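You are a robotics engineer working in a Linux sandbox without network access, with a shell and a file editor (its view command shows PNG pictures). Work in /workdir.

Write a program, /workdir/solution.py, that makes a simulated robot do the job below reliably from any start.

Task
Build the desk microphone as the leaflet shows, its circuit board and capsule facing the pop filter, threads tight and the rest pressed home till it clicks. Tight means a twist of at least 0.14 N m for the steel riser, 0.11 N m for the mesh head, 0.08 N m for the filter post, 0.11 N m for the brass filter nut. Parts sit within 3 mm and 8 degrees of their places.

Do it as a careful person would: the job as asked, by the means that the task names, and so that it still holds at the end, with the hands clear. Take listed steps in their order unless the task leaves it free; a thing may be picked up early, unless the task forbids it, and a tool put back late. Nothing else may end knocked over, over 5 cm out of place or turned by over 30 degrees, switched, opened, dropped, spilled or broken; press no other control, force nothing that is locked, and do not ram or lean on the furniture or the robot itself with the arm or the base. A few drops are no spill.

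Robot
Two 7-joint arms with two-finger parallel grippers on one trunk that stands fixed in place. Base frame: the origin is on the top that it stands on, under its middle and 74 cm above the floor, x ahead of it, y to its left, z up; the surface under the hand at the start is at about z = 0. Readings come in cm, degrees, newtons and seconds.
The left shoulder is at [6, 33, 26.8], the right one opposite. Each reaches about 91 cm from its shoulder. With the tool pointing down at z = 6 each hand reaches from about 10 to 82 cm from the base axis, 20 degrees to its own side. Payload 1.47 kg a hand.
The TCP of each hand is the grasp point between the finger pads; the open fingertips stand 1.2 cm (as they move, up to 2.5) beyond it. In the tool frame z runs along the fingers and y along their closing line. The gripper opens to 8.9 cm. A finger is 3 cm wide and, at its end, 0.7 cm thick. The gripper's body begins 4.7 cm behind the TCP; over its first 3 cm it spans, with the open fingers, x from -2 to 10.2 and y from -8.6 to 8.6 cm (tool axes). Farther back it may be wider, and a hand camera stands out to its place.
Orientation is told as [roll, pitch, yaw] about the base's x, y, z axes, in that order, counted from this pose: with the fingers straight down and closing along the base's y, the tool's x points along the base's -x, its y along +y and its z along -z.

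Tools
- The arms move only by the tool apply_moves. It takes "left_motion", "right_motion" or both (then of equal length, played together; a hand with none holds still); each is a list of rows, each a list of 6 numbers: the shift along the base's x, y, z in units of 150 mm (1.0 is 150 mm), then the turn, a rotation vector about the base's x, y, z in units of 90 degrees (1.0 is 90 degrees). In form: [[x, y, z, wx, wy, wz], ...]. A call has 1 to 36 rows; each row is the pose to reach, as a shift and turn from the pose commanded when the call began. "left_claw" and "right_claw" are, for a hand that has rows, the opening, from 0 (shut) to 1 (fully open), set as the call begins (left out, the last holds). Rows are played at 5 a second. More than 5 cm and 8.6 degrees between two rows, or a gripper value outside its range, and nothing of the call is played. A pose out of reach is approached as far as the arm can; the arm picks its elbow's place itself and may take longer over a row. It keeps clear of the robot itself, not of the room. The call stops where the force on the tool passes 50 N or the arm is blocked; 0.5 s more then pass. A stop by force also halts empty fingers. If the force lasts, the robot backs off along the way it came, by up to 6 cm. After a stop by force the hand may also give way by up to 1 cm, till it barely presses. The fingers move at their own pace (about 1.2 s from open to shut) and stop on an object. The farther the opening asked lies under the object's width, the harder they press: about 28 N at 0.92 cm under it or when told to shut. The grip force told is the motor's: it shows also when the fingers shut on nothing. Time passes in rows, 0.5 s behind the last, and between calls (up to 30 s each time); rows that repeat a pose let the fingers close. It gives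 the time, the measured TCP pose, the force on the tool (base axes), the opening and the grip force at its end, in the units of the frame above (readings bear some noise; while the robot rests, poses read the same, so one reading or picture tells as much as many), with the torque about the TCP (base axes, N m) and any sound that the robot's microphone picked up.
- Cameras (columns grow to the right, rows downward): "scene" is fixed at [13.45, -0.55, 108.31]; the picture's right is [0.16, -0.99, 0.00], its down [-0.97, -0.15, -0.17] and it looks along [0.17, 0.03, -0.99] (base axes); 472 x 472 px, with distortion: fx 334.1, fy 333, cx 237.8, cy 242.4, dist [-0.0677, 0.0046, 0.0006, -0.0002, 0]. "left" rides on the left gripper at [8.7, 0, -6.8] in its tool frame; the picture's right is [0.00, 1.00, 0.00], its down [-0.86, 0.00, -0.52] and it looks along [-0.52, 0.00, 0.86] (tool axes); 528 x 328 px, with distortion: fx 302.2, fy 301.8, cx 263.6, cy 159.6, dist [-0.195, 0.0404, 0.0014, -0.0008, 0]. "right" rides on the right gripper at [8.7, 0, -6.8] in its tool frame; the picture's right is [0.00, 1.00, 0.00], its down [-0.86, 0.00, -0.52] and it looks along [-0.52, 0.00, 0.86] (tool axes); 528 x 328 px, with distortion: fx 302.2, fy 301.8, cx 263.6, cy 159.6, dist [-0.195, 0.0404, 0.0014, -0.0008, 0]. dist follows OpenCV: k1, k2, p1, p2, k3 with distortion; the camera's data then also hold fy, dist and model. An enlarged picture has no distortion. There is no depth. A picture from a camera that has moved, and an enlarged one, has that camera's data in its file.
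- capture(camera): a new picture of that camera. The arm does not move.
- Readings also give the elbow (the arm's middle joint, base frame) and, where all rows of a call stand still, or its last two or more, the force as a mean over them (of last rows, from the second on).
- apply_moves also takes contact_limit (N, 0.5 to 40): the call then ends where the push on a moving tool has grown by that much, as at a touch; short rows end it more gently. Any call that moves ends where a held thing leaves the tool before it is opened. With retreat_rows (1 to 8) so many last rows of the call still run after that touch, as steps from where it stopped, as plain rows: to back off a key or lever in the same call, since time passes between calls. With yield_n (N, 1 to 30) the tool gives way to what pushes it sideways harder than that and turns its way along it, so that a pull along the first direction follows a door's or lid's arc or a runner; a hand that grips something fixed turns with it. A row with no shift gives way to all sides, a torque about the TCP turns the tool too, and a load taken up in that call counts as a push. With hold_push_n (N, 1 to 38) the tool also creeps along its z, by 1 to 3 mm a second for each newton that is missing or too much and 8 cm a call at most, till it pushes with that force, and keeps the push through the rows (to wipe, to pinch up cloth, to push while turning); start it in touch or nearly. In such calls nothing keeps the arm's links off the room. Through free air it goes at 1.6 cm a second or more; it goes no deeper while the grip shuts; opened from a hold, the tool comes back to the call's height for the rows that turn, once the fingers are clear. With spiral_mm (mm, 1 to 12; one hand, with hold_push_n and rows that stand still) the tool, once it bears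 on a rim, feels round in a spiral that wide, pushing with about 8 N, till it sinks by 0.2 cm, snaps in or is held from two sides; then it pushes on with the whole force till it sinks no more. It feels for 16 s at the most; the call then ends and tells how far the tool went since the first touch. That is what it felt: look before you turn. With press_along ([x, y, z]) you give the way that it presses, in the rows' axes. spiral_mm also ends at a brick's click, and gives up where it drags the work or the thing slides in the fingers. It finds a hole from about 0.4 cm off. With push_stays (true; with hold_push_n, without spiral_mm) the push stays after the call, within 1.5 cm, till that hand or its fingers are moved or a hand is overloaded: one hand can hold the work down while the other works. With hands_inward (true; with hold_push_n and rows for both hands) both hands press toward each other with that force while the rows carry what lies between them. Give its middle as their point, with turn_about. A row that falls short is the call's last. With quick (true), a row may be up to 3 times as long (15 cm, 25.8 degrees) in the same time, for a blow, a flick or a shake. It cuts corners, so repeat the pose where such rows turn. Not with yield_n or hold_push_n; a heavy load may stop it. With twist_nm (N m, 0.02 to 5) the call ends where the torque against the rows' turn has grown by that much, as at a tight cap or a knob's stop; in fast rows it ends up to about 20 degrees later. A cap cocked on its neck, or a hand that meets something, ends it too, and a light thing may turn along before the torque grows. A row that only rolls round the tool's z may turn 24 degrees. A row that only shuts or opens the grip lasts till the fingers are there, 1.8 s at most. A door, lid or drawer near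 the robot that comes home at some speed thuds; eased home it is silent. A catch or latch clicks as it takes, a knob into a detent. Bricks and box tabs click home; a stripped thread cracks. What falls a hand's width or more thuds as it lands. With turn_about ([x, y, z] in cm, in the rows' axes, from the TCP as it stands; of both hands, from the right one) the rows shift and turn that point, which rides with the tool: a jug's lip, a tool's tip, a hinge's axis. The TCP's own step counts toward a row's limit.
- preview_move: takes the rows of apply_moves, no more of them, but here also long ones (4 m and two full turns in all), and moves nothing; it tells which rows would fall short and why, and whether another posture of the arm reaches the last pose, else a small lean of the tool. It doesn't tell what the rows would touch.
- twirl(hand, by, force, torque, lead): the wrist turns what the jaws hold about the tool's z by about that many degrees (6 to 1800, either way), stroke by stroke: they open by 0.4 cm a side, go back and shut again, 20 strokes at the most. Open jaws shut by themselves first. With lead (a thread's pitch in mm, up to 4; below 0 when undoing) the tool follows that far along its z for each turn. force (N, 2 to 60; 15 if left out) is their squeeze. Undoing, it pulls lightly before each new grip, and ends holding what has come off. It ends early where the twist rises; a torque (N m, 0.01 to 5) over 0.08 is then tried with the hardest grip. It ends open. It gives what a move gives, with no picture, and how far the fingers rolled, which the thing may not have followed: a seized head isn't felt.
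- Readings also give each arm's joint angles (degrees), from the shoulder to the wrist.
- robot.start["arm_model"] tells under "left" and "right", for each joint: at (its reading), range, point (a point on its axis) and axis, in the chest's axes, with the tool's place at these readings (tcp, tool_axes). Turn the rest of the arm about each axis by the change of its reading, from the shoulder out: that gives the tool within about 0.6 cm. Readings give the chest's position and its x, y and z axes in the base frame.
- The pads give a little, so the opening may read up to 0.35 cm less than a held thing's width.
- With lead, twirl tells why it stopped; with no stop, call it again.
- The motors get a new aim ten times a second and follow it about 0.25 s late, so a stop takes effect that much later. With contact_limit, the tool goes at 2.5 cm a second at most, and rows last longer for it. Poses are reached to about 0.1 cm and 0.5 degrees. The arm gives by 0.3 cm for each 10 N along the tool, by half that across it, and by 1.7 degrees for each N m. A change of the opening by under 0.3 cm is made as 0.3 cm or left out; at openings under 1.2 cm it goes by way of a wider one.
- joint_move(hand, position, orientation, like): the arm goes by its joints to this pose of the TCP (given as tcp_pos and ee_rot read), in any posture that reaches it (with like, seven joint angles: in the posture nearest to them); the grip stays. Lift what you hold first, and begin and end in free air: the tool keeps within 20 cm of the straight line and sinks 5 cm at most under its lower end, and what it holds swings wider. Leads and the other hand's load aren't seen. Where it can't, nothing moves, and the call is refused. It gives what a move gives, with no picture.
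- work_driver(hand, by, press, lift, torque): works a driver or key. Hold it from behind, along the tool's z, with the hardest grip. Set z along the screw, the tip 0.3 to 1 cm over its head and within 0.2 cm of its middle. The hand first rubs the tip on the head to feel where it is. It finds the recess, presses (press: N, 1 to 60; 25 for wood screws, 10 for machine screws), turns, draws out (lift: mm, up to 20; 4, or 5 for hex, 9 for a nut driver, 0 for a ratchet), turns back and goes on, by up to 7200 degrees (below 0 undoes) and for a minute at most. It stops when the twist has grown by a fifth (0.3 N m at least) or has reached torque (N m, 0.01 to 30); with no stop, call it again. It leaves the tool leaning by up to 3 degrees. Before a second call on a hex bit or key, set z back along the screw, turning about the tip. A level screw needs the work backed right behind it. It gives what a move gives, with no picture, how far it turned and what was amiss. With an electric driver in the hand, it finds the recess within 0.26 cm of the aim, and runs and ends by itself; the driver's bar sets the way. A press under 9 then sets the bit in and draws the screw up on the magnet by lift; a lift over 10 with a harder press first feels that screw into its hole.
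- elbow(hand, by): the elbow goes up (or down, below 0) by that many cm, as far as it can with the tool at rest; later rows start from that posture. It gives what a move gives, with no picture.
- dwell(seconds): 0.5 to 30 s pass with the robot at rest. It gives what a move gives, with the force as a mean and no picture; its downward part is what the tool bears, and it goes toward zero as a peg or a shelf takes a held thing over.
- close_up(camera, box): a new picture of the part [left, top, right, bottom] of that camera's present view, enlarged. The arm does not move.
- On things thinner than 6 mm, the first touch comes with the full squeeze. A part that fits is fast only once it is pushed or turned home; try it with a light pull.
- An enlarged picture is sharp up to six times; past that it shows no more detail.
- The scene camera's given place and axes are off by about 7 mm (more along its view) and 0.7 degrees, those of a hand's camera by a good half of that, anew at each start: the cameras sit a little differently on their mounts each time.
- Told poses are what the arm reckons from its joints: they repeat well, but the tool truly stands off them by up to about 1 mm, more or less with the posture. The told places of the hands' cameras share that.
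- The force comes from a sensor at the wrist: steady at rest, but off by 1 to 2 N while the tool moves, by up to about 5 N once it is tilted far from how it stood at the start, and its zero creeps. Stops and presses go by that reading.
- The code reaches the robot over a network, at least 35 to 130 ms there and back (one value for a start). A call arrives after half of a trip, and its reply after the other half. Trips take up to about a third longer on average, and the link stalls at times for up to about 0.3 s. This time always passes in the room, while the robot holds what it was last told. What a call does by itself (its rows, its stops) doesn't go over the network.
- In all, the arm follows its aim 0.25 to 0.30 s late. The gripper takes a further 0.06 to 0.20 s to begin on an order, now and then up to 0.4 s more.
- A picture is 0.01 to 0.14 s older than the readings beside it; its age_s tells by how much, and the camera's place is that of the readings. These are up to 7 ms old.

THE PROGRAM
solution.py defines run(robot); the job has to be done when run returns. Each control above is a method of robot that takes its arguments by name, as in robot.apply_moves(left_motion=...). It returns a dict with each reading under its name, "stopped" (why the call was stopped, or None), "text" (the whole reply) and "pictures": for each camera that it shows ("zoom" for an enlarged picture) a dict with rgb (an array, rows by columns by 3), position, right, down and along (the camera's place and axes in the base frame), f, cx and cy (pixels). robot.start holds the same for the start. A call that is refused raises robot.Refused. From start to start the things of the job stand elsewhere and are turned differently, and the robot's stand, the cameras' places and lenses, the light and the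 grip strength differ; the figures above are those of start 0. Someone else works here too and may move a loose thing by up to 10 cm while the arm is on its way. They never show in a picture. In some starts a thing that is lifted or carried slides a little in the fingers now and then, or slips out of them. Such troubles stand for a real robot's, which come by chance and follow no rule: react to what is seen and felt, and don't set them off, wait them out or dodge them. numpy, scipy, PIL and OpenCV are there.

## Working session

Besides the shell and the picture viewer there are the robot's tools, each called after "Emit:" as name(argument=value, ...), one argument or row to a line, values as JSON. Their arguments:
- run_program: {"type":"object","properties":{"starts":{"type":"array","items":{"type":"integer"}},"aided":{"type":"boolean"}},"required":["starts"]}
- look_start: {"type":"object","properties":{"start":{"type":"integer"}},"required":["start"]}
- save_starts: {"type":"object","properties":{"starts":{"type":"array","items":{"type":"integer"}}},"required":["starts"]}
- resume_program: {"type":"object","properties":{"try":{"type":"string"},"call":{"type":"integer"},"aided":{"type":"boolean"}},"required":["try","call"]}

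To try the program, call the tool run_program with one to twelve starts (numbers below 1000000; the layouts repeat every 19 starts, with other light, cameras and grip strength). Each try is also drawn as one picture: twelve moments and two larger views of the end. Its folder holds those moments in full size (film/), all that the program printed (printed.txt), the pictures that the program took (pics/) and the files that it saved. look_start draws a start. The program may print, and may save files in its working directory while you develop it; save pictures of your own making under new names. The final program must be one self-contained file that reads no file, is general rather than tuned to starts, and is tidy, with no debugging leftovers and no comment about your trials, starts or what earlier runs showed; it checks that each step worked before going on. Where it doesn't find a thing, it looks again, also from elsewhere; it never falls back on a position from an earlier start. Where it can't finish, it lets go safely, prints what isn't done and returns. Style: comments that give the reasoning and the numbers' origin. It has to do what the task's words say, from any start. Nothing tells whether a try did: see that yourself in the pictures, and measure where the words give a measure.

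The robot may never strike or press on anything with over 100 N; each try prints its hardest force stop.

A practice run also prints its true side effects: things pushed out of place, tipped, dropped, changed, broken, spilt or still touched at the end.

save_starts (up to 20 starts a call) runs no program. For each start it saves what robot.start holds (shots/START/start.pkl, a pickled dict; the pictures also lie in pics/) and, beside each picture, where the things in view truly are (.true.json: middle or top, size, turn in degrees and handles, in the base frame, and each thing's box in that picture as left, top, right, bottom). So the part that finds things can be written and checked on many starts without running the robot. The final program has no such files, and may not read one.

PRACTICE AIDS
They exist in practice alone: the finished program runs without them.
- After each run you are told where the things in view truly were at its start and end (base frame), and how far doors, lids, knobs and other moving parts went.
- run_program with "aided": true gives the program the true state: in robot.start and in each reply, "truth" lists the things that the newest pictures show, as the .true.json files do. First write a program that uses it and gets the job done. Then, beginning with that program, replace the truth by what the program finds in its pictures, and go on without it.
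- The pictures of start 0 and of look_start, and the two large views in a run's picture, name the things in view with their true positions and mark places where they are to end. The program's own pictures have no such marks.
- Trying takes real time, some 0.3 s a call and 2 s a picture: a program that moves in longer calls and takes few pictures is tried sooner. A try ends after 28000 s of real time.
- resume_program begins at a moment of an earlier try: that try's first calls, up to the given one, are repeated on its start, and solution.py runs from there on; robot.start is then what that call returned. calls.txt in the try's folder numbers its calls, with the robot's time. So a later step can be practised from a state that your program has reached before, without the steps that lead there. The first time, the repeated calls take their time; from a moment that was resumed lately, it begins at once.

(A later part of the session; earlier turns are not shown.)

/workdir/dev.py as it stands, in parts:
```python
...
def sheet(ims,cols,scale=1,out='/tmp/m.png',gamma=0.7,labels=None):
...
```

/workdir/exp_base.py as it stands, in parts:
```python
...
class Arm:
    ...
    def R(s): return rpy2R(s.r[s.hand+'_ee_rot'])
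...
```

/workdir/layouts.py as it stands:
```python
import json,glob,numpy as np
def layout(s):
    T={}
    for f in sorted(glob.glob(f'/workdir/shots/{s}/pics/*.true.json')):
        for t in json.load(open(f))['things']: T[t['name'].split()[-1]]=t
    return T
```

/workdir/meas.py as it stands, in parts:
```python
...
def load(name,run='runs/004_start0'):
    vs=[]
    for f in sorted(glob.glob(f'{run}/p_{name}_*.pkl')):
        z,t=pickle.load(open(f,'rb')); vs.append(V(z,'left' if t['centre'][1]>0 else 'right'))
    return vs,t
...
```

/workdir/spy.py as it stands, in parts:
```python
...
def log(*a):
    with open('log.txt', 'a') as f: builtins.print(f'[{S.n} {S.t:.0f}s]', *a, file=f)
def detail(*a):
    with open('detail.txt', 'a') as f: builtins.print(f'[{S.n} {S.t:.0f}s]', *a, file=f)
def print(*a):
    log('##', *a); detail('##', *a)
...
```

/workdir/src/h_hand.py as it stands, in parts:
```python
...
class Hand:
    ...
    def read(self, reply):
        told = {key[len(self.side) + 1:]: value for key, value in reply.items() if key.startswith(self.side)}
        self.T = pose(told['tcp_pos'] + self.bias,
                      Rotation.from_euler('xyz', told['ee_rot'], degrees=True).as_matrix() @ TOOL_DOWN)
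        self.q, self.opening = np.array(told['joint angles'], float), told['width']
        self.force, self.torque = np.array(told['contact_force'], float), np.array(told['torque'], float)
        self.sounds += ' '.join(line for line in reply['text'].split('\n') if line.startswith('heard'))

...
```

```bash
cd /workdir && cat > thr.py <<'E'
import re,sys
for run in sys.argv[1:]:
    L=open(f'runs/{run}/detail.txt').read().split('\n'); log=open(f'runs/{run}/log.txt').read().split('\n')
    takes=[(int(l[1:].split()[0]),l.split()[3]) for l in log if ' TAKE ' in l]
    out={}; last={}; tot={}
    for l in L:
        m=re.match(r'\[(\d+) \d+s\] (run_down|draw_up|regrip) a . (\d+) (\{.*?\}).* tz (\S+) w \S+ \| (\[.*?\]) (\S+) \S+ ?(.*)',l)
        if not m: continue
        n=int(m[1]); p=[x for k,x in takes if k<=n][-1]; yaw=float(m[7]); 
        d=(last.get(p,yaw)-yaw+30)%360-30; last[p]=yaw; tot[p]=tot.get(p,0)+d
        if m[2]=='draw_up': out.setdefault(p,[]).append(f'{tot[p]:.0f}:{float(m[5])*100:.0f}')
        elif m[2]=='run_down' and m[8]: out.setdefault(p,[]).append(f'S{tot[p]:.0f}')
    for p,o in out.items():
        # compress free running
        keep=[x for i,x in enumerate(o) if x[0]=='S' or int(x.split(':')[1])>3]
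        print(run[-2:],p,' '.join(keep[:int(34)]))
E
python3 thr.py 033_start0 033_start4 033_start7 033_start10 033_start11
```

```text
t0 riser S876 920:5 922:8 S924 926:11 929:11 931:15 934:19 935:19 936:21 938:25 940:25 942:25 944:26 945:29 945:37 945:29 945:29 945:27 945:26 945:23 945:21 S943 945:25 945:26 945:28 945:41 945:25 945:24 945:20 945:21 945:17 945:23 945:31
t0 head S926 927:11 929:13 930:17 932:19 934:22 935:25 937:28 938:31 940:33 942:39 943:39 943:30 943:37 944:33 944:31 944:29 944:23 944:16 944:35 944:43 945:46 947:49 947:51 949:53 949:58 951:62 952:65 952:54 S949 950:25 952:23 952:44 952:40
t0 post S877 914:9 922:16 930:18 S931 931:15 931:9 931:18 931:18 931:11 931:18 931:16 S931 931:16 931:9 931:16 931:13 931:10 931:17 931:14 S931 931:18 931:9 931:20 931:16 931:12 931:16 931:18 S930 931:16 931:11 931:15 931:17 931:8
t0 nut S2108 2117:4 2125:5 2132:9 2139:12 2146:26 2151:25 2151:20 S2150 2151:11 2152:21 2152:15 2152:13 2152:5 2152:15 2153:23
t4 riser S882 921:8 924:8 926:11 929:15 S930 932:17 934:18 936:18 936:20 938:23 939:18 941:24 944:22 944:26 944:35 944:26 944:29 944:21 944:24 944:23 944:18 944:27 944:32 S944 944:36 945:35 944:25 945:27 944:21 944:22 944:18 945:26 945:32
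t4 head S925 927:12 929:15 930:18 932:20 933:23 935:25 937:29 938:30 940:34 941:37 943:41 945:46 945:47 945:40 945:40 945:38 945:32 945:29 946:26 946:19 946:30 946:45 946:50 947:52 948:58 949:57 950:59 951:63 S953 953:46 954:66 954:51 954:49
t4 post S910 918:6 924:14 930:14 930:18 930:10 930:14 930:14 S929 930:16 930:11 930:11 930:16 930:11 930:15 930:10 S930 930:12 930:12 930:16 930:14 930:9 930:13 930:14 S929 930:16 930:10 930:9 930:15 930:9 930:14 930:11 S929 930:15
t4 nut S2104 2114:4 2121:11 2129:11 2135:18 2142:22 2144:23 2145:19 S2143 2145:24 2145:20 2146:12 2146:5 2146:8 2146:19 2147:28 S2145 2147:20 2147:20 2147:16 2148:9 2148:23 2148:20 S2147 2147:12 2148:20 2149:16 2149:12 2149:25 2149:16 2150:20 2150:17 2150:9
t7 riser S906 909:6 911:9 914:12 916:14 919:16 921:18 924:22 926:22 929:22 931:31 931:33 931:29 931:23 931:27 931:22 931:19 931:15 931:23 S928 930:23 931:32 931:36 931:28 931:22 931:22 931:19 931:18 931:22 931:26 931:34 931:31 931:26 931:22
t7 head S924 925:9 927:11 928:14 930:16 931:19 933:22 934:24 936:28 938:30 939:33 941:35 943:40 944:42 946:47 947:53 948:57 949:60 950:60 951:67 952:69 952:47 952:45 952:39 953:36 953:34 953:34 953:31 953:25 S947 949:23 950:23 952:23 953:37
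t7 post S915 923:8 931:9 931:7 931:16 931:13 931:7 931:13 S927 931:14 931:10 931:6 931:12 931:8 931:9 931:14 S927 931:15 931:7 931:6 931:10 931:10 931:6 931:15 S929 931:12 931:7 931:6 931:7 931:11 931:6 931:17 S928 931:13
t7 nut S2093 2101:5 2109:5 2116:6 2123:18 2130:17 2130:6 S2129 2129:8 2134:19 2139:25 2139:19 2140:12 2140:8 S2137 2137:11 2140:28 2140:18 2141:14 2141:9 2141:4 S2138 2138:5 2141:23 2141:20 2142:18 2142:10 2142:7 S2139 2139:5 2137:10 2142:23 2142:21 2143:14
10 riser S907 909:10 912:11 914:14 917:16 919:16 922:23 924:25 927:26 929:25 930:23 930:23 930:15 930:22 930:28 930:31 930:39 930:31 930:25 S925 925:22 925:18 926:23 928:22 930:25 930:34 930:30 930:27 930:25 930:26 930:19 930:20 930:21 930:25
10 head S925 926:13 928:16 930:18 931:19 933:22 935:25 936:29 937:32 939:35 940:38 941:36 941:32 941:28 941:28 941:19 941:35 942:41 943:41 944:49 945:49 947:53 947:55 949:58 950:62 951:62 952:54 952:47 952:45 S946 947:26 949:25 950:24 952:35
10 post S915 922:8 930:8 931:7 931:12 931:13 931:6 931:14 S928 931:9 931:5 931:5 931:6 931:12 931:13 S928 931:11 931:11 931:5 931:10 931:12 931:11 S928 931:8 931:9 931:5 931:14 931:12 931:8 931:14 S928 928:9 931:11 931:6
10 nut S2053 2104:4 2112:5 S2112 2116:11 2122:17 2129:20 2131:21 2131:13 2132:10 2132:9 S2132 2132:12 2132:5 2126:10 2132:14 2133:21 2133:14 2133:7 2133:11 2133:6 2133:11
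11 riser S910 912:11 914:12 917:17 919:18 922:20 923:21 923:17 923:22 925:22 927:23 930:23 931:26 931:33 931:38 931:28 931:27 931:21 931:21 S927 927:23 929:23 931:28 931:33 931:35 931:29 931:26 931:26 931:18 931:19 931:18 931:25 931:26 931:36
11 head S924 925:7 927:9 928:12 930:14 931:16 932:18 934:21 935:23 937:26 939:29 940:32 941:36 943:37 944:41 944:42 946:46 947:50 948:52 949:54 950:56 951:60 951:46 951:46 952:44 952:42 952:37 952:35 952:32 S947 949:24 950:23 952:22 952:18
11 post S959 967:10 975:10 979:18 979:13 979:12 979:18 979:6 S979 979:14 979:11 979:17 979:9 979:10 979:14 979:13 S979 979:14 979:7 979:16 979:11 979:8 979:10 979:11 S979 979:17 979:11 979:12 979:11 979:10 979:13 979:12 S979 979:16
11 nut S2129 2154:4 2161:20 2169:17 2169:15 2169:8 S2170 2170:14 2170:10 2170:16 2171:13 2171:10 S2171 2172:12 2172:10 2172:9 2173:15 2173:9 2174:4 S2174 2174:17 2174:11 2174:5 2175:20 2175:12 2175:8 2167:5 2175:6 2176:7 2176:20 2176:15 2176:8 2177:21
```

```bash
cd /workdir && cat > clut.py <<'E'
from dev import *
from layouts import layout
import sys
ims=[]
for r in sys.argv[1:]:
    f=np.load(f'runs/{r}/clutter.npy'); s=int(r.split('start')[1])%19
    h=(f*np.arange(1,f.shape[2]+1)).max(2)*1.5
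    im=cv2.applyColorMap((h*9).astype(np.uint8),cv2.COLORMAP_JET)[...,::-1].copy(); im[h==0]=40
    im=np.vstack([np.full((17,im.shape[1],3),40,np.uint8),im])
    im=cv2.resize(im,None,fx=4.5,fy=4.5,interpolation=cv2.INTER_NEAREST)
    px=lambda p:(int((p[1]+75.75)*3),int((p[0]+0.25)*3))
    for n,t in layout(s).items():
        if 'size' not in t: continue
        if n in('leaflet','station','foot'):
            a=np.radians(t['yaw']); R=np.array([[np.cos(a),-np.sin(a)],[np.sin(a),np.cos(a)]])
            c=[px(np.array(t['centre'][:2])+R@(np.array(t['size'][:2])/2*k)) for k in ((1,1),(1,-1),(-1,-1),(-1,1))]
            cv2.polylines(im,[np.array(c)],True,(255,255,255),1)
        else: cv2.circle(im,px(t['centre']),4,(255,255,255),1)
    ims.append(im[::-1,::-1])
sheet(ims,3,1,gamma=1,labels=sys.argv[1:])
E
python3 clut.py 033_start{0,1,2,3,8,9}; for s in 1 3; do grep -v identify runs/033_start$s/log.txt | cut -c1-130 | grep -E "TAKE|##|put down" | tail -16; done
```

```text
[49 75s] TAKE filter left shifting_grips at [44.2  9.3  5.7] yaw -170 lean 0 w 0.60/2.40
[66 110s]    put down ['[-0.1  -0.1  -0.04] tilt 0.0/0 yaw 0.3[20. 15.  4.]']
[66 110s] TAKE board left shifting_grips at [40.3 47.5  2.6] yaw -234 lean 0 w 1.58/3.38
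[85 147s]    put down ['[0. 0. 0.] tilt 0.0/0 yaw -0.0[41. 45.  2.]']
[85 147s] TAKE post left shifting_grips at [36.9 -0.2 11.8] yaw -230 lean 0 w 1.30/3.10
[104 188s]    put down ['[-0.  -0.1  0. ] tilt 0.0/0[32. -9.  7.]']
[104 188s] TAKE deck left shifting_grips at [27.9 26.3  2.9] yaw -190 lean 20 w 3.98/5.78
[123 230s]    put down ['[0. 0. 0.] tilt 0.0/0[41. -3.  1.]']
[123 230s] TAKE frame left shifting_grips at [30.4  2.4  2.8] yaw -97 lean 0 w 3.90/5.70
[144 273s]    put down ['[-0.2   0.3   0.05] tilt 90.0/90[29.  6.  2.]']
[144 273s] TAKE ring left shifting_grips at [53.1  6.7  2.5] yaw -270 lean 0 w 4.20/6.00
[163 313s]    put down ['[ 0.  -0.1  0. ] tilt 0.0/0[50.  6.  0.]']
[163 313s] ## Not done: there is no way to take the riser.
[165 295s] ## mount snap True
[168 299s] TAKE frame right next_grips at [20.5 -3.8  3. ] yaw -116 lean 24 w 3.90/5.70
[188 344s]    put down ['[-0.2  0.1  0. ] tilt 0.0/0 yaw 0.0[20. 15.  3.]']
[188 344s] TAKE frame right next_grips at [20.  15.   5.2] yaw -176 lean 0 w 3.20/5.00
[221 395s] ## frame snap True
[224 399s] TAKE post right shifting_grips at [45.3 -9.3 11.8] yaw -150 lean 0 w 1.30/3.10
[243 437s]    put down ['[-0.2 -0.1  0. ] tilt 0.0/0[20. 18.  7.]']
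[243 437s] TAKE nut left shifting_grips at [ 29.1 -10.7   2.6] yaw -240 lean 0 w 2.08/3.88
[263 478s]    put down ['[0.1 0.1 0. ] tilt 0.0/0[ 20. -12.   1.]']
[263 478s] TAKE filter right shifting_grips at [ 39.5 -19.1   5.7] yaw -156 lean 0 w 0.60/2.40
[283 519s]    put down ['[-0.2   0.1  -0.04] tilt 0.0/0 yaw 0.6[ 32. -15.   4.]']
[283 519s] TAKE sleeve left shifting_grips at [40.8 40.4  4.3] yaw -30 lean 0 w 4.08/5.88
[304 571s]    put down ['[-0.1 -0.1  0. ] tilt 0.0/0[38. 45.  3.]']
[304 571s] TAKE deck right shifting_grips at [53.6 -4.5  2.6] yaw -190 lean 0 w 3.98/5.78
[324 610s]    put down ['[-0.2  0.   0. ] tilt 0.0/0[ 47. -12.   1.]']
[324 610s] ## Not done: there is no way to take the board.
```

View /tmp/m.png

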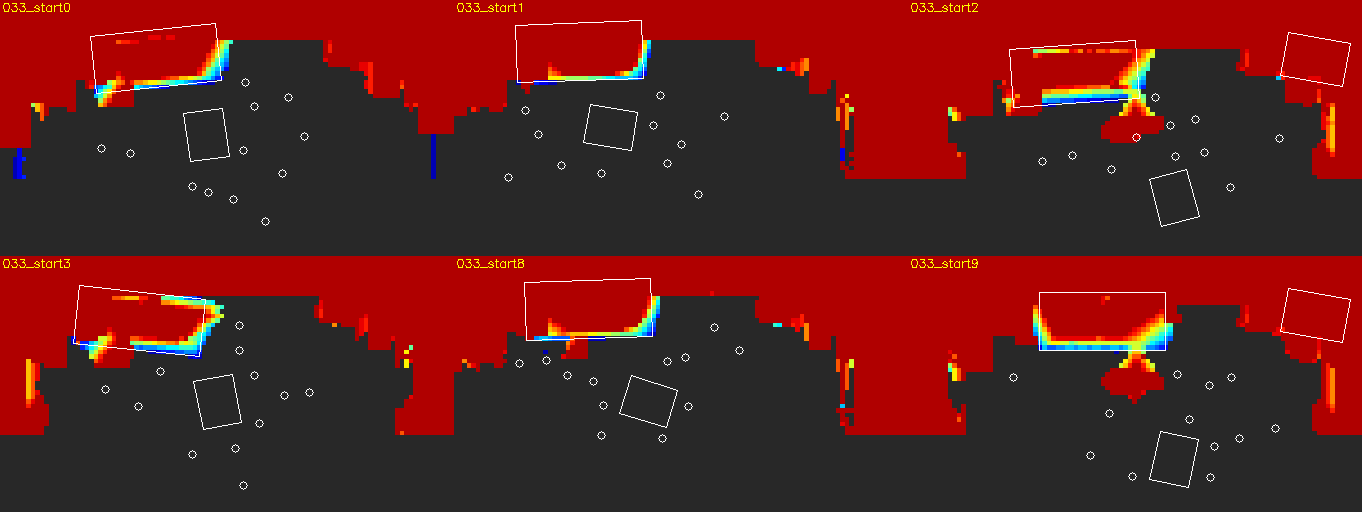

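```bash
cd /workdir && wc -l src/*.py && cat src/a_geom.py src/c_parts.py
```

```text
  106 src/a_geom.py
  148 src/b_shapes.py
  105 src/c_parts.py
  192 src/d_view.py
   76 src/e_arm.py
  132 src/f_find.py
   47 src/g_lens.py
  199 src/h_hand.py
  108 src/i_room.py
  191 src/j_bench.py
  235 src/k_plan.py
   74 src/l_work.py
  223 src/m_build.py
   58 src/n_run.py
 1894 total
import copy
from collections import namedtuple

import cv2
import numpy as np
from scipy.ndimage import binary_dilation, binary_erosion
from scipy.spatial.distance import cdist
from scipy.spatial.transform import Rotation

# ======================================================================================
# Geometry. Lengths are in cm and angles in degrees; a pose is a 4 x 4 matrix.
# ======================================================================================
X, Y, Z = np.eye(3)
TOOL_DOWN = np.diag([-1.0, 1.0, -1.0])      # the tool's axes at [roll, pitch, yaw] = 0


def unit(v):
    v = np.asarray(v, float)
    return v / (np.linalg.norm(v, axis=-1, keepdims=True) + 1e-12)


def wrap(angle, period=360.0):
    return (angle + period / 2) % period - period / 2


def heading(v):
    return np.degrees(np.arctan2(v[1], v[0]))


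def level(angle):
    """The level unit vector with this heading."""
    return np.array([np.cos(np.radians(angle)), np.sin(np.radians(angle)), 0.0])


def rot(axis, angle=1.0):
    """The turn by angle about a unit axis; or by a rotation vector if angle is left out."""
    return cv2.Rodrigues(np.radians(np.asarray(axis, float) * angle))[0]


def rotvec(R):
    return Rotation.from_matrix(R[:3, :3]).as_rotvec(degrees=True)


def angle_between(a, b):
    return np.degrees(np.arccos(np.clip(unit(a) @ unit(b), -1, 1)))


def pose(p=(0, 0, 0), R=None):
    T = np.eye(4)
    T[:3, 3] = p
    if R is not None:
        T[:3, :3] = R
    return T


def inv(T):
    return pose(-T[:3, :3].T @ T[:3, 3], T[:3, :3].T)


def apply(T, points):
    return np.asarray(points, float) @ T[:3, :3].T + T[:3, 3]


def shifted(T, by):
    return pose(T[:3, 3] + by, T[:3, :3])


def turned(T, R, about):
    """The pose T after the turn R about a point."""
    return pose(about + R @ (T[:3, 3] - about), R @ T[:3, :3])


def tool_axes(yaw, pitch=0):
    """The tool's axes with the jaws level. A positive pitch lifts the camera's side."""
    return rot(Z, yaw) @ rot(Y, pitch) @ TOOL_DOWN


def yaw_of(T):
    return heading(T[:3, 1]) - 90


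def way(A, B, step=3.0, swing=7.5, long_way=False):
    """Poses on the straight line from A to B, at most step and swing apart. The turn about the
    vertical is kept apart from the rest, so that level jaws stay level; it may go the long way round."""
    yaw = wrap(yaw_of(B) - yaw_of(A))
    yaw -= 360 * np.sign(yaw) * long_way
    rest, shift = rotvec((rot(Z, yaw) @ A[:3, :3]).T @ B[:3, :3]), B[:3, 3] - A[:3, 3]
    count = int(np.ceil(max(np.linalg.norm(shift) / step, (abs(yaw) + np.linalg.norm(rest)) / swing) - 1e-3))
    return [pose(A[:3, 3] + shift * s, rot(Z, yaw * s) @ A[:3, :3] @ rot(rest * s))
            for s in np.arange(1, count + 1) / max(count, 1)]


def apart(A, B):
    """The shift and the turn between two poses."""
    return np.linalg.norm(A[:3, 3] - B[:3, 3]), np.linalg.norm(rotvec(A[:3, :3] @ B[:3, :3].T))


def alike(A, B, shift, turn):
    return all(np.less(apart(A, B), (shift, turn)))


def align(a, b):
    """The smallest turn that takes direction a to direction b."""
    return rot(unit(np.cross(a, b)), angle_between(a, b))


# ======================================================================================
# The kit. All sizes were measured in enlarged pictures of the parts. A part's z is its
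# axis as built in, and its origin is the middle of its underside.
# ======================================================================================
POST_XY = (7.8, 5.62)       # the small stud, from the big one, in the foot's axes
FACING_X = rot(Y, 90)       # lays a disc's axis along x

SOLIDS = {
    'foot': [Prism(rounded([(-3.5, -2.8, 2.7), (7.5, -3.0, 2.5), (8.0, 5.5, 2.0), (-3.1, 2.8, 3.1)]),
                   0.35, 1.4),
             Lathe([(0, 1.4), (0.5, 1.5), (0.5, 2.6), (0.4, 2.7), (0, 2.7)], unseen=(1, 2)),
             Lathe([(0, 1.4), (0.3, 1.5), (0.3, 2.32), (0.23, 2.4), (0, 2.4)], pose([*POST_XY, 0]),
                   unseen=(1, 2))],
    'riser': [Lathe([(0.6, 0), (1.1, 0), (1.1, 4), (0.6, 4), (0.6, 4.85), (0.45, 5), (0, 5), (0, 1.3),
                     (0.5, 1.3), (0.5, 0.1)], unseen=(8, 9))],
    'mount': [Lathe([(0, 0), (2.89, 0), (2.89, 1.48), (2.6, 1.48), (2.3, 1.0), (2.3, 2.49), (1.98, 2.49),
                     (1.98, 1.6), (0, 1.6)], unseen=(4,))],
    'frame': [Lathe([(0, 0), (1.8, 0), (1.95, 0.15), (1.95, 2), (1.7, 2), (1.7, 2.35), (1.57, 2.5), (0, 2.5)]),
              box((-0.4, 0.4), (1.1, 1.58), (2.5, 6.6)), box((-0.4, 0.4), (-1.58, -1.1), (2.5, 6.6))],
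    'board': [box((-0.08, 0.08), (-1.3, 1.3), (0, 4)), box((-0.79, 0.79), (-0.79, 0.79), (0, 0.7)),
              box((-0.63, 0.63), (-0.55, 0.55), (0.7, 0.95)), box((-0.34, 0.34), (-0.59, 0.59), (2.35, 3.7))],
    'sleeve': [Lathe([(1.73, 0), (2.04, 0), (2.04, 5), (1.73, 5)])],
    'deck': [Lathe([(0, 0), (1.7, 0), (1.7, 0.4), (2, 0.4), (2, 0.7), (1.65, 0.7), (1.65, 1.83), (1.5, 2),
                    (0.3, 2), (0.3, 2.7), (0.22, 2.8), (0, 2.8)], unseen=(2, 8, 9))],
    'capsule': [Lathe([(0.39, 0), (0.9, 0), (0.9, 0.91), (0, 0.91), (0, 0.8), (0.31, 0.8), (0.31, 0.1)],
                      unseen=(5, 6)),
                Lathe([(0, -0.46), (1.28, -0.46), (1.37, -0.37), (1.37, 0.37), (1.28, 0.46), (0, 0.46)],
                      pose([0, 0, 2.45], FACING_X))],
    'ring': [Lathe([(1.69, 0), (2.1, 0), (2.1, 0.6), (1.69, 0.6)])],
    'head': [Lathe([(1.72, 0), (2.03, 0), (2.03, 0.91), (2.03, 4.79), (1.93, 5.19), (1.34, 5.5), (0, 5.5),
                    (0, 5.1), (1.72, 4.9)], unseen=(8,))],
    'post': [Lathe([(0, 0), (1.38, 0), (1.38, 1.05), (0.65, 1.05), (0.65, 12.15), (0.25, 12.15), (0.25, 14.33),
                    (0.18, 14.4), (0, 14.4)], unseen=(6,))],
    'filter': [box((-1.09, 1.09), (-7.8, 1.1), (0, 1)),
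               Lathe([(0, -0.05), (2.8, -0.05), (2.8, -0.3), (3.33, -0.3), (3.33, 0.3), (2.8, 0.3), (2.8, 0.05),
                      (0, 0.05)], pose([0, -5.62, 4.38], FACING_X)),
               Lathe([(0.3, 0.9), (0.31, 0.9), (0.31, 1)], unseen=(0, 1))],
    'nut': [Lathe([(0.27, 0), (0.8, 0), (0.8, 0.37), (1.04, 0.37), (1.04, 1.4), (0.27, 1.4)], unseen=(2,))],
}
ORDER = list(SOLIDS)        # as the leaflet's steps 1 to 13

# Parts that aren't round, with the turns about their own z in which they can lie.
ROLLS = {'foot': (), 'frame': range(0, 180, 30), 'board': (0, 90), 'capsule': (0,), 'filter': (0, 180)}
PERIOD = {'frame': 180, 'board': 180, 'capsule': 180}       # these look the same after half a turn
SPIN = 10                                                   # round parts are tried in turns this far apart
EITHER_END = ('sleeve', 'ring')                             # plain tubes: either end may be up

# A coloured part's hue (see Colours), and the least share of its outline that shows it.
HUES = {'mount': ('red', 0.01), 'board': ('green', 0.15), 'sleeve': ('blue', 0.15), 'deck': ('orange', 0.2),
        'capsule': ('yellow', 0.03), 'ring': ('red', 0.12), 'nut': ('yellow', 0.1)}


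class Part:
    """A part of the kit: its shape, the ways in which it can rest, and where it was last seen."""

    def __init__(self, name):
        self.name, self.solids = name, SOLIDS[name]
        self.T = None           # its pose; None while it is missing
        self.merit = 0.0        # how well a picture showed it there
        self.last_seen = 40 * X     # where to begin looking for it; None once it has been sought in vain
        self.shunned = []       # the (hand, pose) of grips on it that have failed
        self.corners = np.vstack([apply(s.place, s.corners()) for s in self.solids])
        low, high = self.corners.min(0), self.corners.max(0)
        self.middle, self.size, self.height = (low + high) / 2, np.linalg.norm(high - low), high[2]
        grid = np.mgrid[tuple(slice(a + 0.01, b, 0.12) for a, b in zip(low, high))].reshape(3, -1).T
        filled = grid[np.any([s.contains(apply(inv(s.place), grid)) for s in self.solids], 0)]
        self.balance = filled.mean(0)
        self.points = np.vstack([apply(s.place, s.surface()) for s in self.solids] + [filled])
        # One of them in each 0.5 cm cube stands for it when the hand's room is checked.
        self.cloud = self.points[np.unique(np.floor(self.points / 0.5), axis=0, return_index=True)[1]]
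        self.rests = [np.eye(3)] + [R for roll in ROLLS.get(name, (0,)) for R in self.rests_at(roll)]

    def rests_at(self, roll):
        """It can rest on each side of its convex outline that has its balance point above it."""
        turn = rot(Z, roll)
        hull = cv2.convexHull((self.corners @ turn.T)[:, ::2].astype(np.float32))[:, 0]
        balance = (turn @ self.balance)[::2]
        for a, b in zip(hull, np.roll(hull, -1, 0)):
            along = unit(b - a)
            tilt = np.degrees(np.arctan2(along[1], along[0])) % 360
            rise = abs((balance - a) @ (along[::-1] * [1, -1]))
            steady = min((balance - a) @ along, (b - balance) @ along) > 0.17 * rise    # stands a 10 degree tip
            if steady and 5 < tilt < (170 if self.name in EITHER_END else 180.5) and (tilt < 179 or roll == 0):
                yield rot(Y, tilt) @ turn

    def resting(self, R, at):
        """Its pose when it rests, turned by R, with its middle above the point at."""
        p = at - R @ self.middle
        return pose([p[0], p[1], at[2] - (self.corners @ R[2]).min()], R)

    def centre(self, T=None):
        return apply(self.T if T is None else T, self.middle)

    def tilt(self):
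        return angle_between(self.T[:3, 2], Z)

    def spins(self):
        """The turns about its own axis that leave it as it was."""
        step = PERIOD.get(self.name, 360 if self.name in ROLLS else SPIN)
        return [pose(R=rot(Z, angle)) for angle in range(0, 360, step)]

    def lose(self):
        self.last_seen, self.T = self.centre(), None
```

```bash
cd /workdir && cat src/h_hand.py src/i_room.py
```

```text
# ======================================================================================
# One hand: its moves, its readings and its camera.
# ======================================================================================
GIVE = np.array([0.025, 0.025, 0.05])       # cm that the arm gives for each N, across the upright tool and along it


class Setback(Exception):
    """Something didn't go as planned. The step is begun again from what is then seen."""


class Moved(Setback):
    """A part isn't where it was; the plan itself was sound."""


# A held part, its pose in the tool's axes, the jaws' opening on it, and its axes if it is put down again.
Load = namedtuple('Load', 'part G width R')


class Hand:
    def __init__(self, robot, side):
        self.robot, self.side = robot, side
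        self.outward = 1 if side == 'left' else -1
        self.chain = Chain(robot.start['arm_model'][side],
                           pose(robot.start['chest position'], np.array(robot.start['chest axes']).T))
        self.lens = View(robot.start['pictures'][side], pose())
        self.mount, self.cast = None, None      # see calibrate
        self.bias = np.zeros(3)
        self.load, self.parked, self.sounds = None, False, ''
        self.read(robot.start)
        # Parked, the arm points out and back. That turns its bulky shoulder away from the other arm's work.
        T = pose(self.chain.shoulder + 34 * level(125 * self.outward) + 14 * Z, tool_axes(-55 * self.outward))
        self.rest = T, self.postures(T)[0]

    def read(self, reply):
        told = {key[len(self.side) + 1:]: value for key, value in reply.items() if key.startswith(self.side)}
        self.T = pose(told['tcp_pos'] + self.bias,
                      Rotation.from_euler('xyz', told['ee_rot'], degrees=True).as_matrix() @ TOOL_DOWN)
        self.q, self.opening = np.array(told['joint angles'], float), told['width']
        self.force, self.torque = np.array(told['contact_force'], float), np.array(told['torque'], float)
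        self.sounds += ' '.join(line for line in reply['text'].split('\n') if line.startswith('heard'))

    def check_hold(self, reply):
        """The jaws are told to shut all the time, so they close in when a part gets away."""
        load = self.load
        if self.opening > load.width - 0.3 and 'left the tool' not in str(reply['stopped']):
            return
        self.read(self.robot.dwell(seconds=1.5))
        if self.opening < 0.15:
            self.load, load.part.T, load.part.last_seen = None, None, self.T[:3, 3]
            raise Setback(f'the {load.part.name} slipped out of the fingers')
        if self.opening < load.width - 0.3:
            self.load = load._replace(width=self.opening)
            raise Setback(f'the {load.part.name} has shifted in the fingers')

    @property
    def height(self):
        return self.T[2, 3]

    # ---- moves
    def follow(self, poses, opening=None, **options):
        """Plays the poses as rows. Returns whether a limit among the options ended them early."""
        self.parked = False
        poses = list(poses) or [self.T]
        if opening is not None:
            options[self.side + '_claw'] = float(np.clip(opening / FULL_OPENING, 0, 1))
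        while poses:
            # A call's turns are told from its first pose, so they have to stay under half a turn.
            turning = np.cumsum([apart(A, B)[1] for A, B in zip([self.T] + poses, poses[:36])])
            count = max(1, int((turning < 165).sum()))
            reply = self.call('apply_moves', **self.rows(poses[:count]), **options)
            if 'left the tool' in str(reply['stopped']):        # check_hold has found nothing amiss, so go on
                poses = poses[np.argmin([sum(apart(self.T, T)) for T in poses[:count]]):]
                continue
            goal, poses = poses[count - 1], poses[count:]
            if reply['stopped'] and {'contact_limit', 'twist_nm', 'hold_push_n'} & set(options):
                return True
            shift, turn = apart(self.T, goal)
            if reply['stopped'] or turn > 5 or (shift > 1.5 and 'hold_push_n' not in options):
                raise Setback(f"the {self.side} arm didn't get to where it was sent")
        return False

    def rows(self, poses):
        rows, turn = [], np.zeros(3)
        for T in poses:
            short = rotvec(T[:3, :3] @ self.T[:3, :3].T)
            turn = min(short, short - 360 * unit(short), key=lambda each: np.linalg.norm(each - turn))   # past half a turn
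            rows.append(np.r_[(T[:3, 3] - self.T[:3, 3]) / 15, turn / 90].round(5).tolist())
        return {self.side + '_motion': rows}

    def nudge(self, shift=(0, 0, 0), yaw=0.0):
        """A small step from the commanded pose, which under load is not where the tool is; then a short rest."""
        self.call('apply_moves', **{self.side + '_motion': [[*(np.array(shift) / 15).tolist(), 0, 0, yaw / 90]] * 3})

    def can_follow(self, poses):
        """Asks the robot whether its own body and joints allow this way."""
        poses = [self.T] + poses
        while len(poses) > 37:      # the pose that is missed the least is left out, till they fit into one call
            flat = np.array([(T[:3] * [10, 10, 10, 1]).ravel() for T in poses])
            steps, skips = (np.linalg.norm(flat[k:] - flat[:-k], axis=1) for k in (1, 2))
            del poses[1 + np.argmin(steps[1:] + steps[:-1] - 0.9 * skips)]
        try:
            return 'would fall short' not in self.robot.preview_move(**self.rows(poses[1:]))['text']
        except self.robot.Refused:
            return False

    def call(self, control, **arguments):
        try:
            reply = getattr(self.robot, control)(**arguments)
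        except self.robot.Refused as refusal:
            raise Setback(f'a move of the {self.side} arm was refused ({refusal})') from None
        self.read(reply)
        if self.load:
            self.check_hold(reply)
        return reply

    def go(self, T, opening=None, step=3.0, **options):
        return self.follow(way(self.T, T, step), opening, **options)

    def rise(self, by, step=3.0, **options):
        return self.go(shifted(self.T, by * Z), step=step, **options)

    def rest_a_moment(self):
        """The readings of a tool at rest are means, and free of the errors that moving brings."""
        self.call('dwell', seconds=0.6)

    def jaws(self, opening):
        self.follow([self.T], opening)

    def push(self, force, **options):
        self.follow([self.T] * 6, hold_push_n=force, **options)

    def ease(self, zero, ways=(1, 1, 1)):
        """Lets the arm's spring go slack in these directions; zero is the force read in free air."""
        self.nudge((self.force - zero) * GIVE * ways)

    def jump(self, T, q):
        """To the pose T by the joints, in the posture q. Only for an empty hand, high over the bench."""
        self.parked = False
        angles = Rotation.from_matrix(T[:3, :3] @ TOOL_DOWN).as_euler('xyz', degrees=True)
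        self.call('joint_move', hand=self.side, position=T[:3, 3].tolist(), orientation=angles.tolist(), like=q.tolist())
        if apart(self.T, T)[0] > 1.5:
            raise Setback(f"the {self.side} arm didn't get to where it was sent")

    def strain(self, points):
        """A cost for working at these points: the arm does best from 28 to 48 cm off its shoulder."""
        span = np.linalg.norm((points - self.chain.shoulder)[..., :2], axis=-1)
        return 0.02 * (np.abs(span - 38) - 10).clip(min=0) ** 2

    def postures(self, T):
        """The elbow-up postures that reach T, those far from the joints' limits first."""
        base = -self.outward * heading(T[:3, 3] - self.chain.shoulder)
        wrist = wrap(-180 + self.outward * yaw_of(T) + base)
        wrists = [wrist] + [wrist - 360 * np.sign(wrist)] * int(abs(wrist) > 150)
        found = [self.chain.solve(T, [base, -20, 0, 130, 0, 80, q7], 0.5, 60) for q7 in wrists]
        return sorted((q for q in found if q is not None and self.chain.margin(q) > JOINT_MARGIN),
                      key=lambda q: -self.chain.margin(q))

    # ---- pictures
    def wide(self):
        return self.robot.capture(camera=self.side)['pictures'][self.side]

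    def enlarged(self, points, margin):
        """An enlarged picture of these points (given in the camera's axes) and a margin round them."""
        pixels = self.lens.project(points)
        low, high = pixels.min(0), pixels.max(0)
        half = (high - low) / 2 + margin * self.lens.scale(np.mean(points, 0))
        half = np.array([WIDTH, HEIGHT]) / 2 * np.clip(max(2 * half / [WIDTH, HEIGHT]), 1 / 6, 1)     # sharp up to 6 times
        middle = np.clip((low + high) / 2, half, [WIDTH, HEIGHT] - half)
        frame = np.r_[middle - half, middle + half].round().astype(int).tolist()
        return self.robot.close_up(camera=self.side, box=frame)['pictures']['zoom']

    def view(self, points=None, margin=1.0):
        """A new picture, wide or enlarged round the points."""
        picture = self.wide() if points is None else self.enlarged(apply(inv(self.T @ self.mount), points), margin)
        axes = Rotation.from_matrix(np.array([picture[key] for key in ('right', 'down', 'along')]).T).as_matrix()
        # The camera's told place is steadier than the TCP's reading, so the tool's pose is taken from it.
        T = pose(picture['position'], axes) @ inv(TOLD_MOUNT)
        self.bias += 0.3 * (T - self.T)[:3, 3]
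        self.T = T
        view = View(picture, T @ self.mount)
        view.blocked = view.cover(finger_solids(self.opening), T, 0.01 * view.focal[0])
        return view

    def calibrate(self):
        """Works out the camera's true place from the fingers, seen open and shut against the bench."""
        self.jaws(FULL_OPENING)
        mount, pictures = rough_mount(self.wide()), []
        for state, side in (('open', (1, 1, 1)), ('open', (1, -1, 1)), ('shut', None)):
            ends = np.reshape(FINGER_EDGES[state], (-1, 3))
            if state == 'shut':
                self.follow([self.T] * 2, 0)
            points = ends * side if side else np.vstack([ends, ends * [1, -1, 1]])
            pictures.append((self.enlarged(apply(inv(mount), points), 0.6), state))
        self.jaws(FULL_OPENING)
        self.mount, support = exact_mount(pictures, mount)
        self.cast = colour_cast(self.view())
        return support > 0.6


# ======================================================================================
# What stands in the hand's way, as balls: rows of x, y, z and radius.
# ======================================================================================
ROOMY = 4.0         # cm: a gap counts no more for being wider than this
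CELL = 1.5          # cm: the grid on which the leaflet, the bin and the like are mapped
HIGH = 36.0         # the TCP's height for free moves: 10 cm over the tallest thing, the leaflet


def balls(points, radius):
    return np.c_[points, np.full(len(points), radius)]


def rod(a, b, radius):
    return balls(np.linspace(a, b, int(np.linalg.norm(np.subtract(a, b)) / (0.6 * radius)) + 2), radius)


# The scene camera's mast: foot, bracket and pole, measured in pictures.
MAST = np.vstack([rod((0, 0, 0), (0, 0, 4), 5.5), rod((-9, 0, 8), (5, 0, 8), 4.0), rod((0, 0, 10), (-6, 0, 70), 3.0)])


class Clutter:
    """The space ahead of the robot counts as filled until the bench has been seen through it."""

    def __init__(self):
        self.cells = np.moveaxis(np.mgrid[26:86:CELL, -75:76:CELL, 1:28:CELL], 0, -1)
        self.filled = np.ones(self.cells.shape[:3], bool)
        self.balls = np.zeros((0, 4))

    def carve(self, view, free):
        pixels = view.project(self.cells[self.filled])
        seen = view.shows(pixels)
        seen[seen] = free[tuple(pixels[seen].round().astype(int).T[::-1])]
        self.filled[self.filled] = ~seen
        for k in range(1, self.filled.shape[2]):        # nothing floats, or overhangs by more than 45 degrees
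            self.filled[..., k] &= binary_dilation(self.filled[..., k - 1], np.ones((3, 3)))
        self.balls = balls(self.cells[self.filled & ~binary_erosion(self.filled, border_value=1)], 0.8 * CELL)


def gap(T, shape, things):
    """The least distance between the things and a hand at the pose T."""
    least = ROOMY
    for place, boxes in shape:
        local = apply(inv(T @ place), things[:, :3])
        local[:, 1] = np.abs(local[:, 1])
        low, high, rounding = boxes[:, :3], boxes[:, 3:6], boxes[:, 6:]
        near = np.ones(len(things), bool)
        for k, (a, b) in enumerate(zip((low - rounding).min(0), (high + rounding).max(0))):
            near &= np.abs(local[:, k] - (a + b) / 2) < things[:, 3] + ROOMY + (b - a) / 2
        outside = np.maximum(np.maximum(low[:, None] - local[near], local[near] - high[:, None]), 0)
        least = (np.linalg.norm(outside, axis=2) - rounding - things[near, 3]).min(initial=least)
    return least


def headroom(T, shape):
    """How high over the bench the lowest point of a hand at the pose T is."""
    heights = []
    for place, boxes in shape:
        up = (T @ place)[2]
        sides = np.minimum(boxes[:, :3] * up[:3], boxes[:, 3:6] * up[:3])
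        sides[:, 1] = -boxes[:, 4] * abs(up[1])
        heights.append(up[3] + (sides.sum(1) - boxes[:, 6]).min())
    return min(heights)


def is_clear(poses, shape, things, least=0.2):
    """Whether the way on from the first pose keeps its distance: the least at its ends, up to 1.2 cm between."""
    for k in sorted(range(1, len(poses)), key=lambda k: abs(k - len(poses) / 2)):
        to_end = min(np.linalg.norm(poses[k][:3, 3] - end[:3, 3]) for end in (poses[0], poses[-1]))
        wanted = min(1.2, least + 0.08 * to_end)
        if headroom(poses[k], shape) < wanted - 0.4 or gap(poses[k], shape, things) < wanted:
            return False
    return True


def traced(chain, q, poses, things):
    """The posture after following the poses from q; None if the arm can't, or its forearm has no room."""
    things = things[things[:, 2] + things[:, 3] > 4]
    for T in poses[::2] + poses[-1:]:
        before, q = q, chain.solve(T, q)
        if q is None or chain.margin(q) < JOINT_MARGIN or np.abs(q - before).max() > 45:
            return None
        joints = chain.forward(q)[0]
        forearm = np.vstack([np.linspace(joints[3], joints[4], 6)[2:], joints[6] - 9 * T[:3, 2]])
        if forearm[:, 2].min() < 8 or (cdist(things[:, :3], forearm).min(1) - things[:, 3]).min() < 5.5:
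            return None
    return q


def upright(T):
    return pose(T[:3, 3], tool_axes(yaw_of(T)))


def through(*poses):
    """The way from the first pose through all the others. A pause at each keeps the arm from cutting the corner."""
    return [T for A, B in zip(poses, poses[1:]) if not alike(A, B, 0.01, 0.1) for T in way(A, B) + [B]]


def way_up(chain, q, T, shape, things):
    """A clear way from T to where the hand may swing freely, and the posture there; None if there is none.
    Close to the robot, the way leads forward before the hand is raised."""
    for up, out in ((0, 0), (8, 0), (16, 0), (2, 8), (8, 16)):
        bend = shifted(T, Z * np.clip(HIGH - T[2, 3], 0, up) + X * out)
        poses = through(T, bend, pose([max(bend[0, 3], 22), bend[1, 3], max(HIGH, T[2, 3])], tool_axes(yaw_of(T))))
        if is_clear([T] + poses, shape, things):
            q_top = traced(chain, q, poses, things)
            if q_top is not None:
                return poses, q_top
    return None
```

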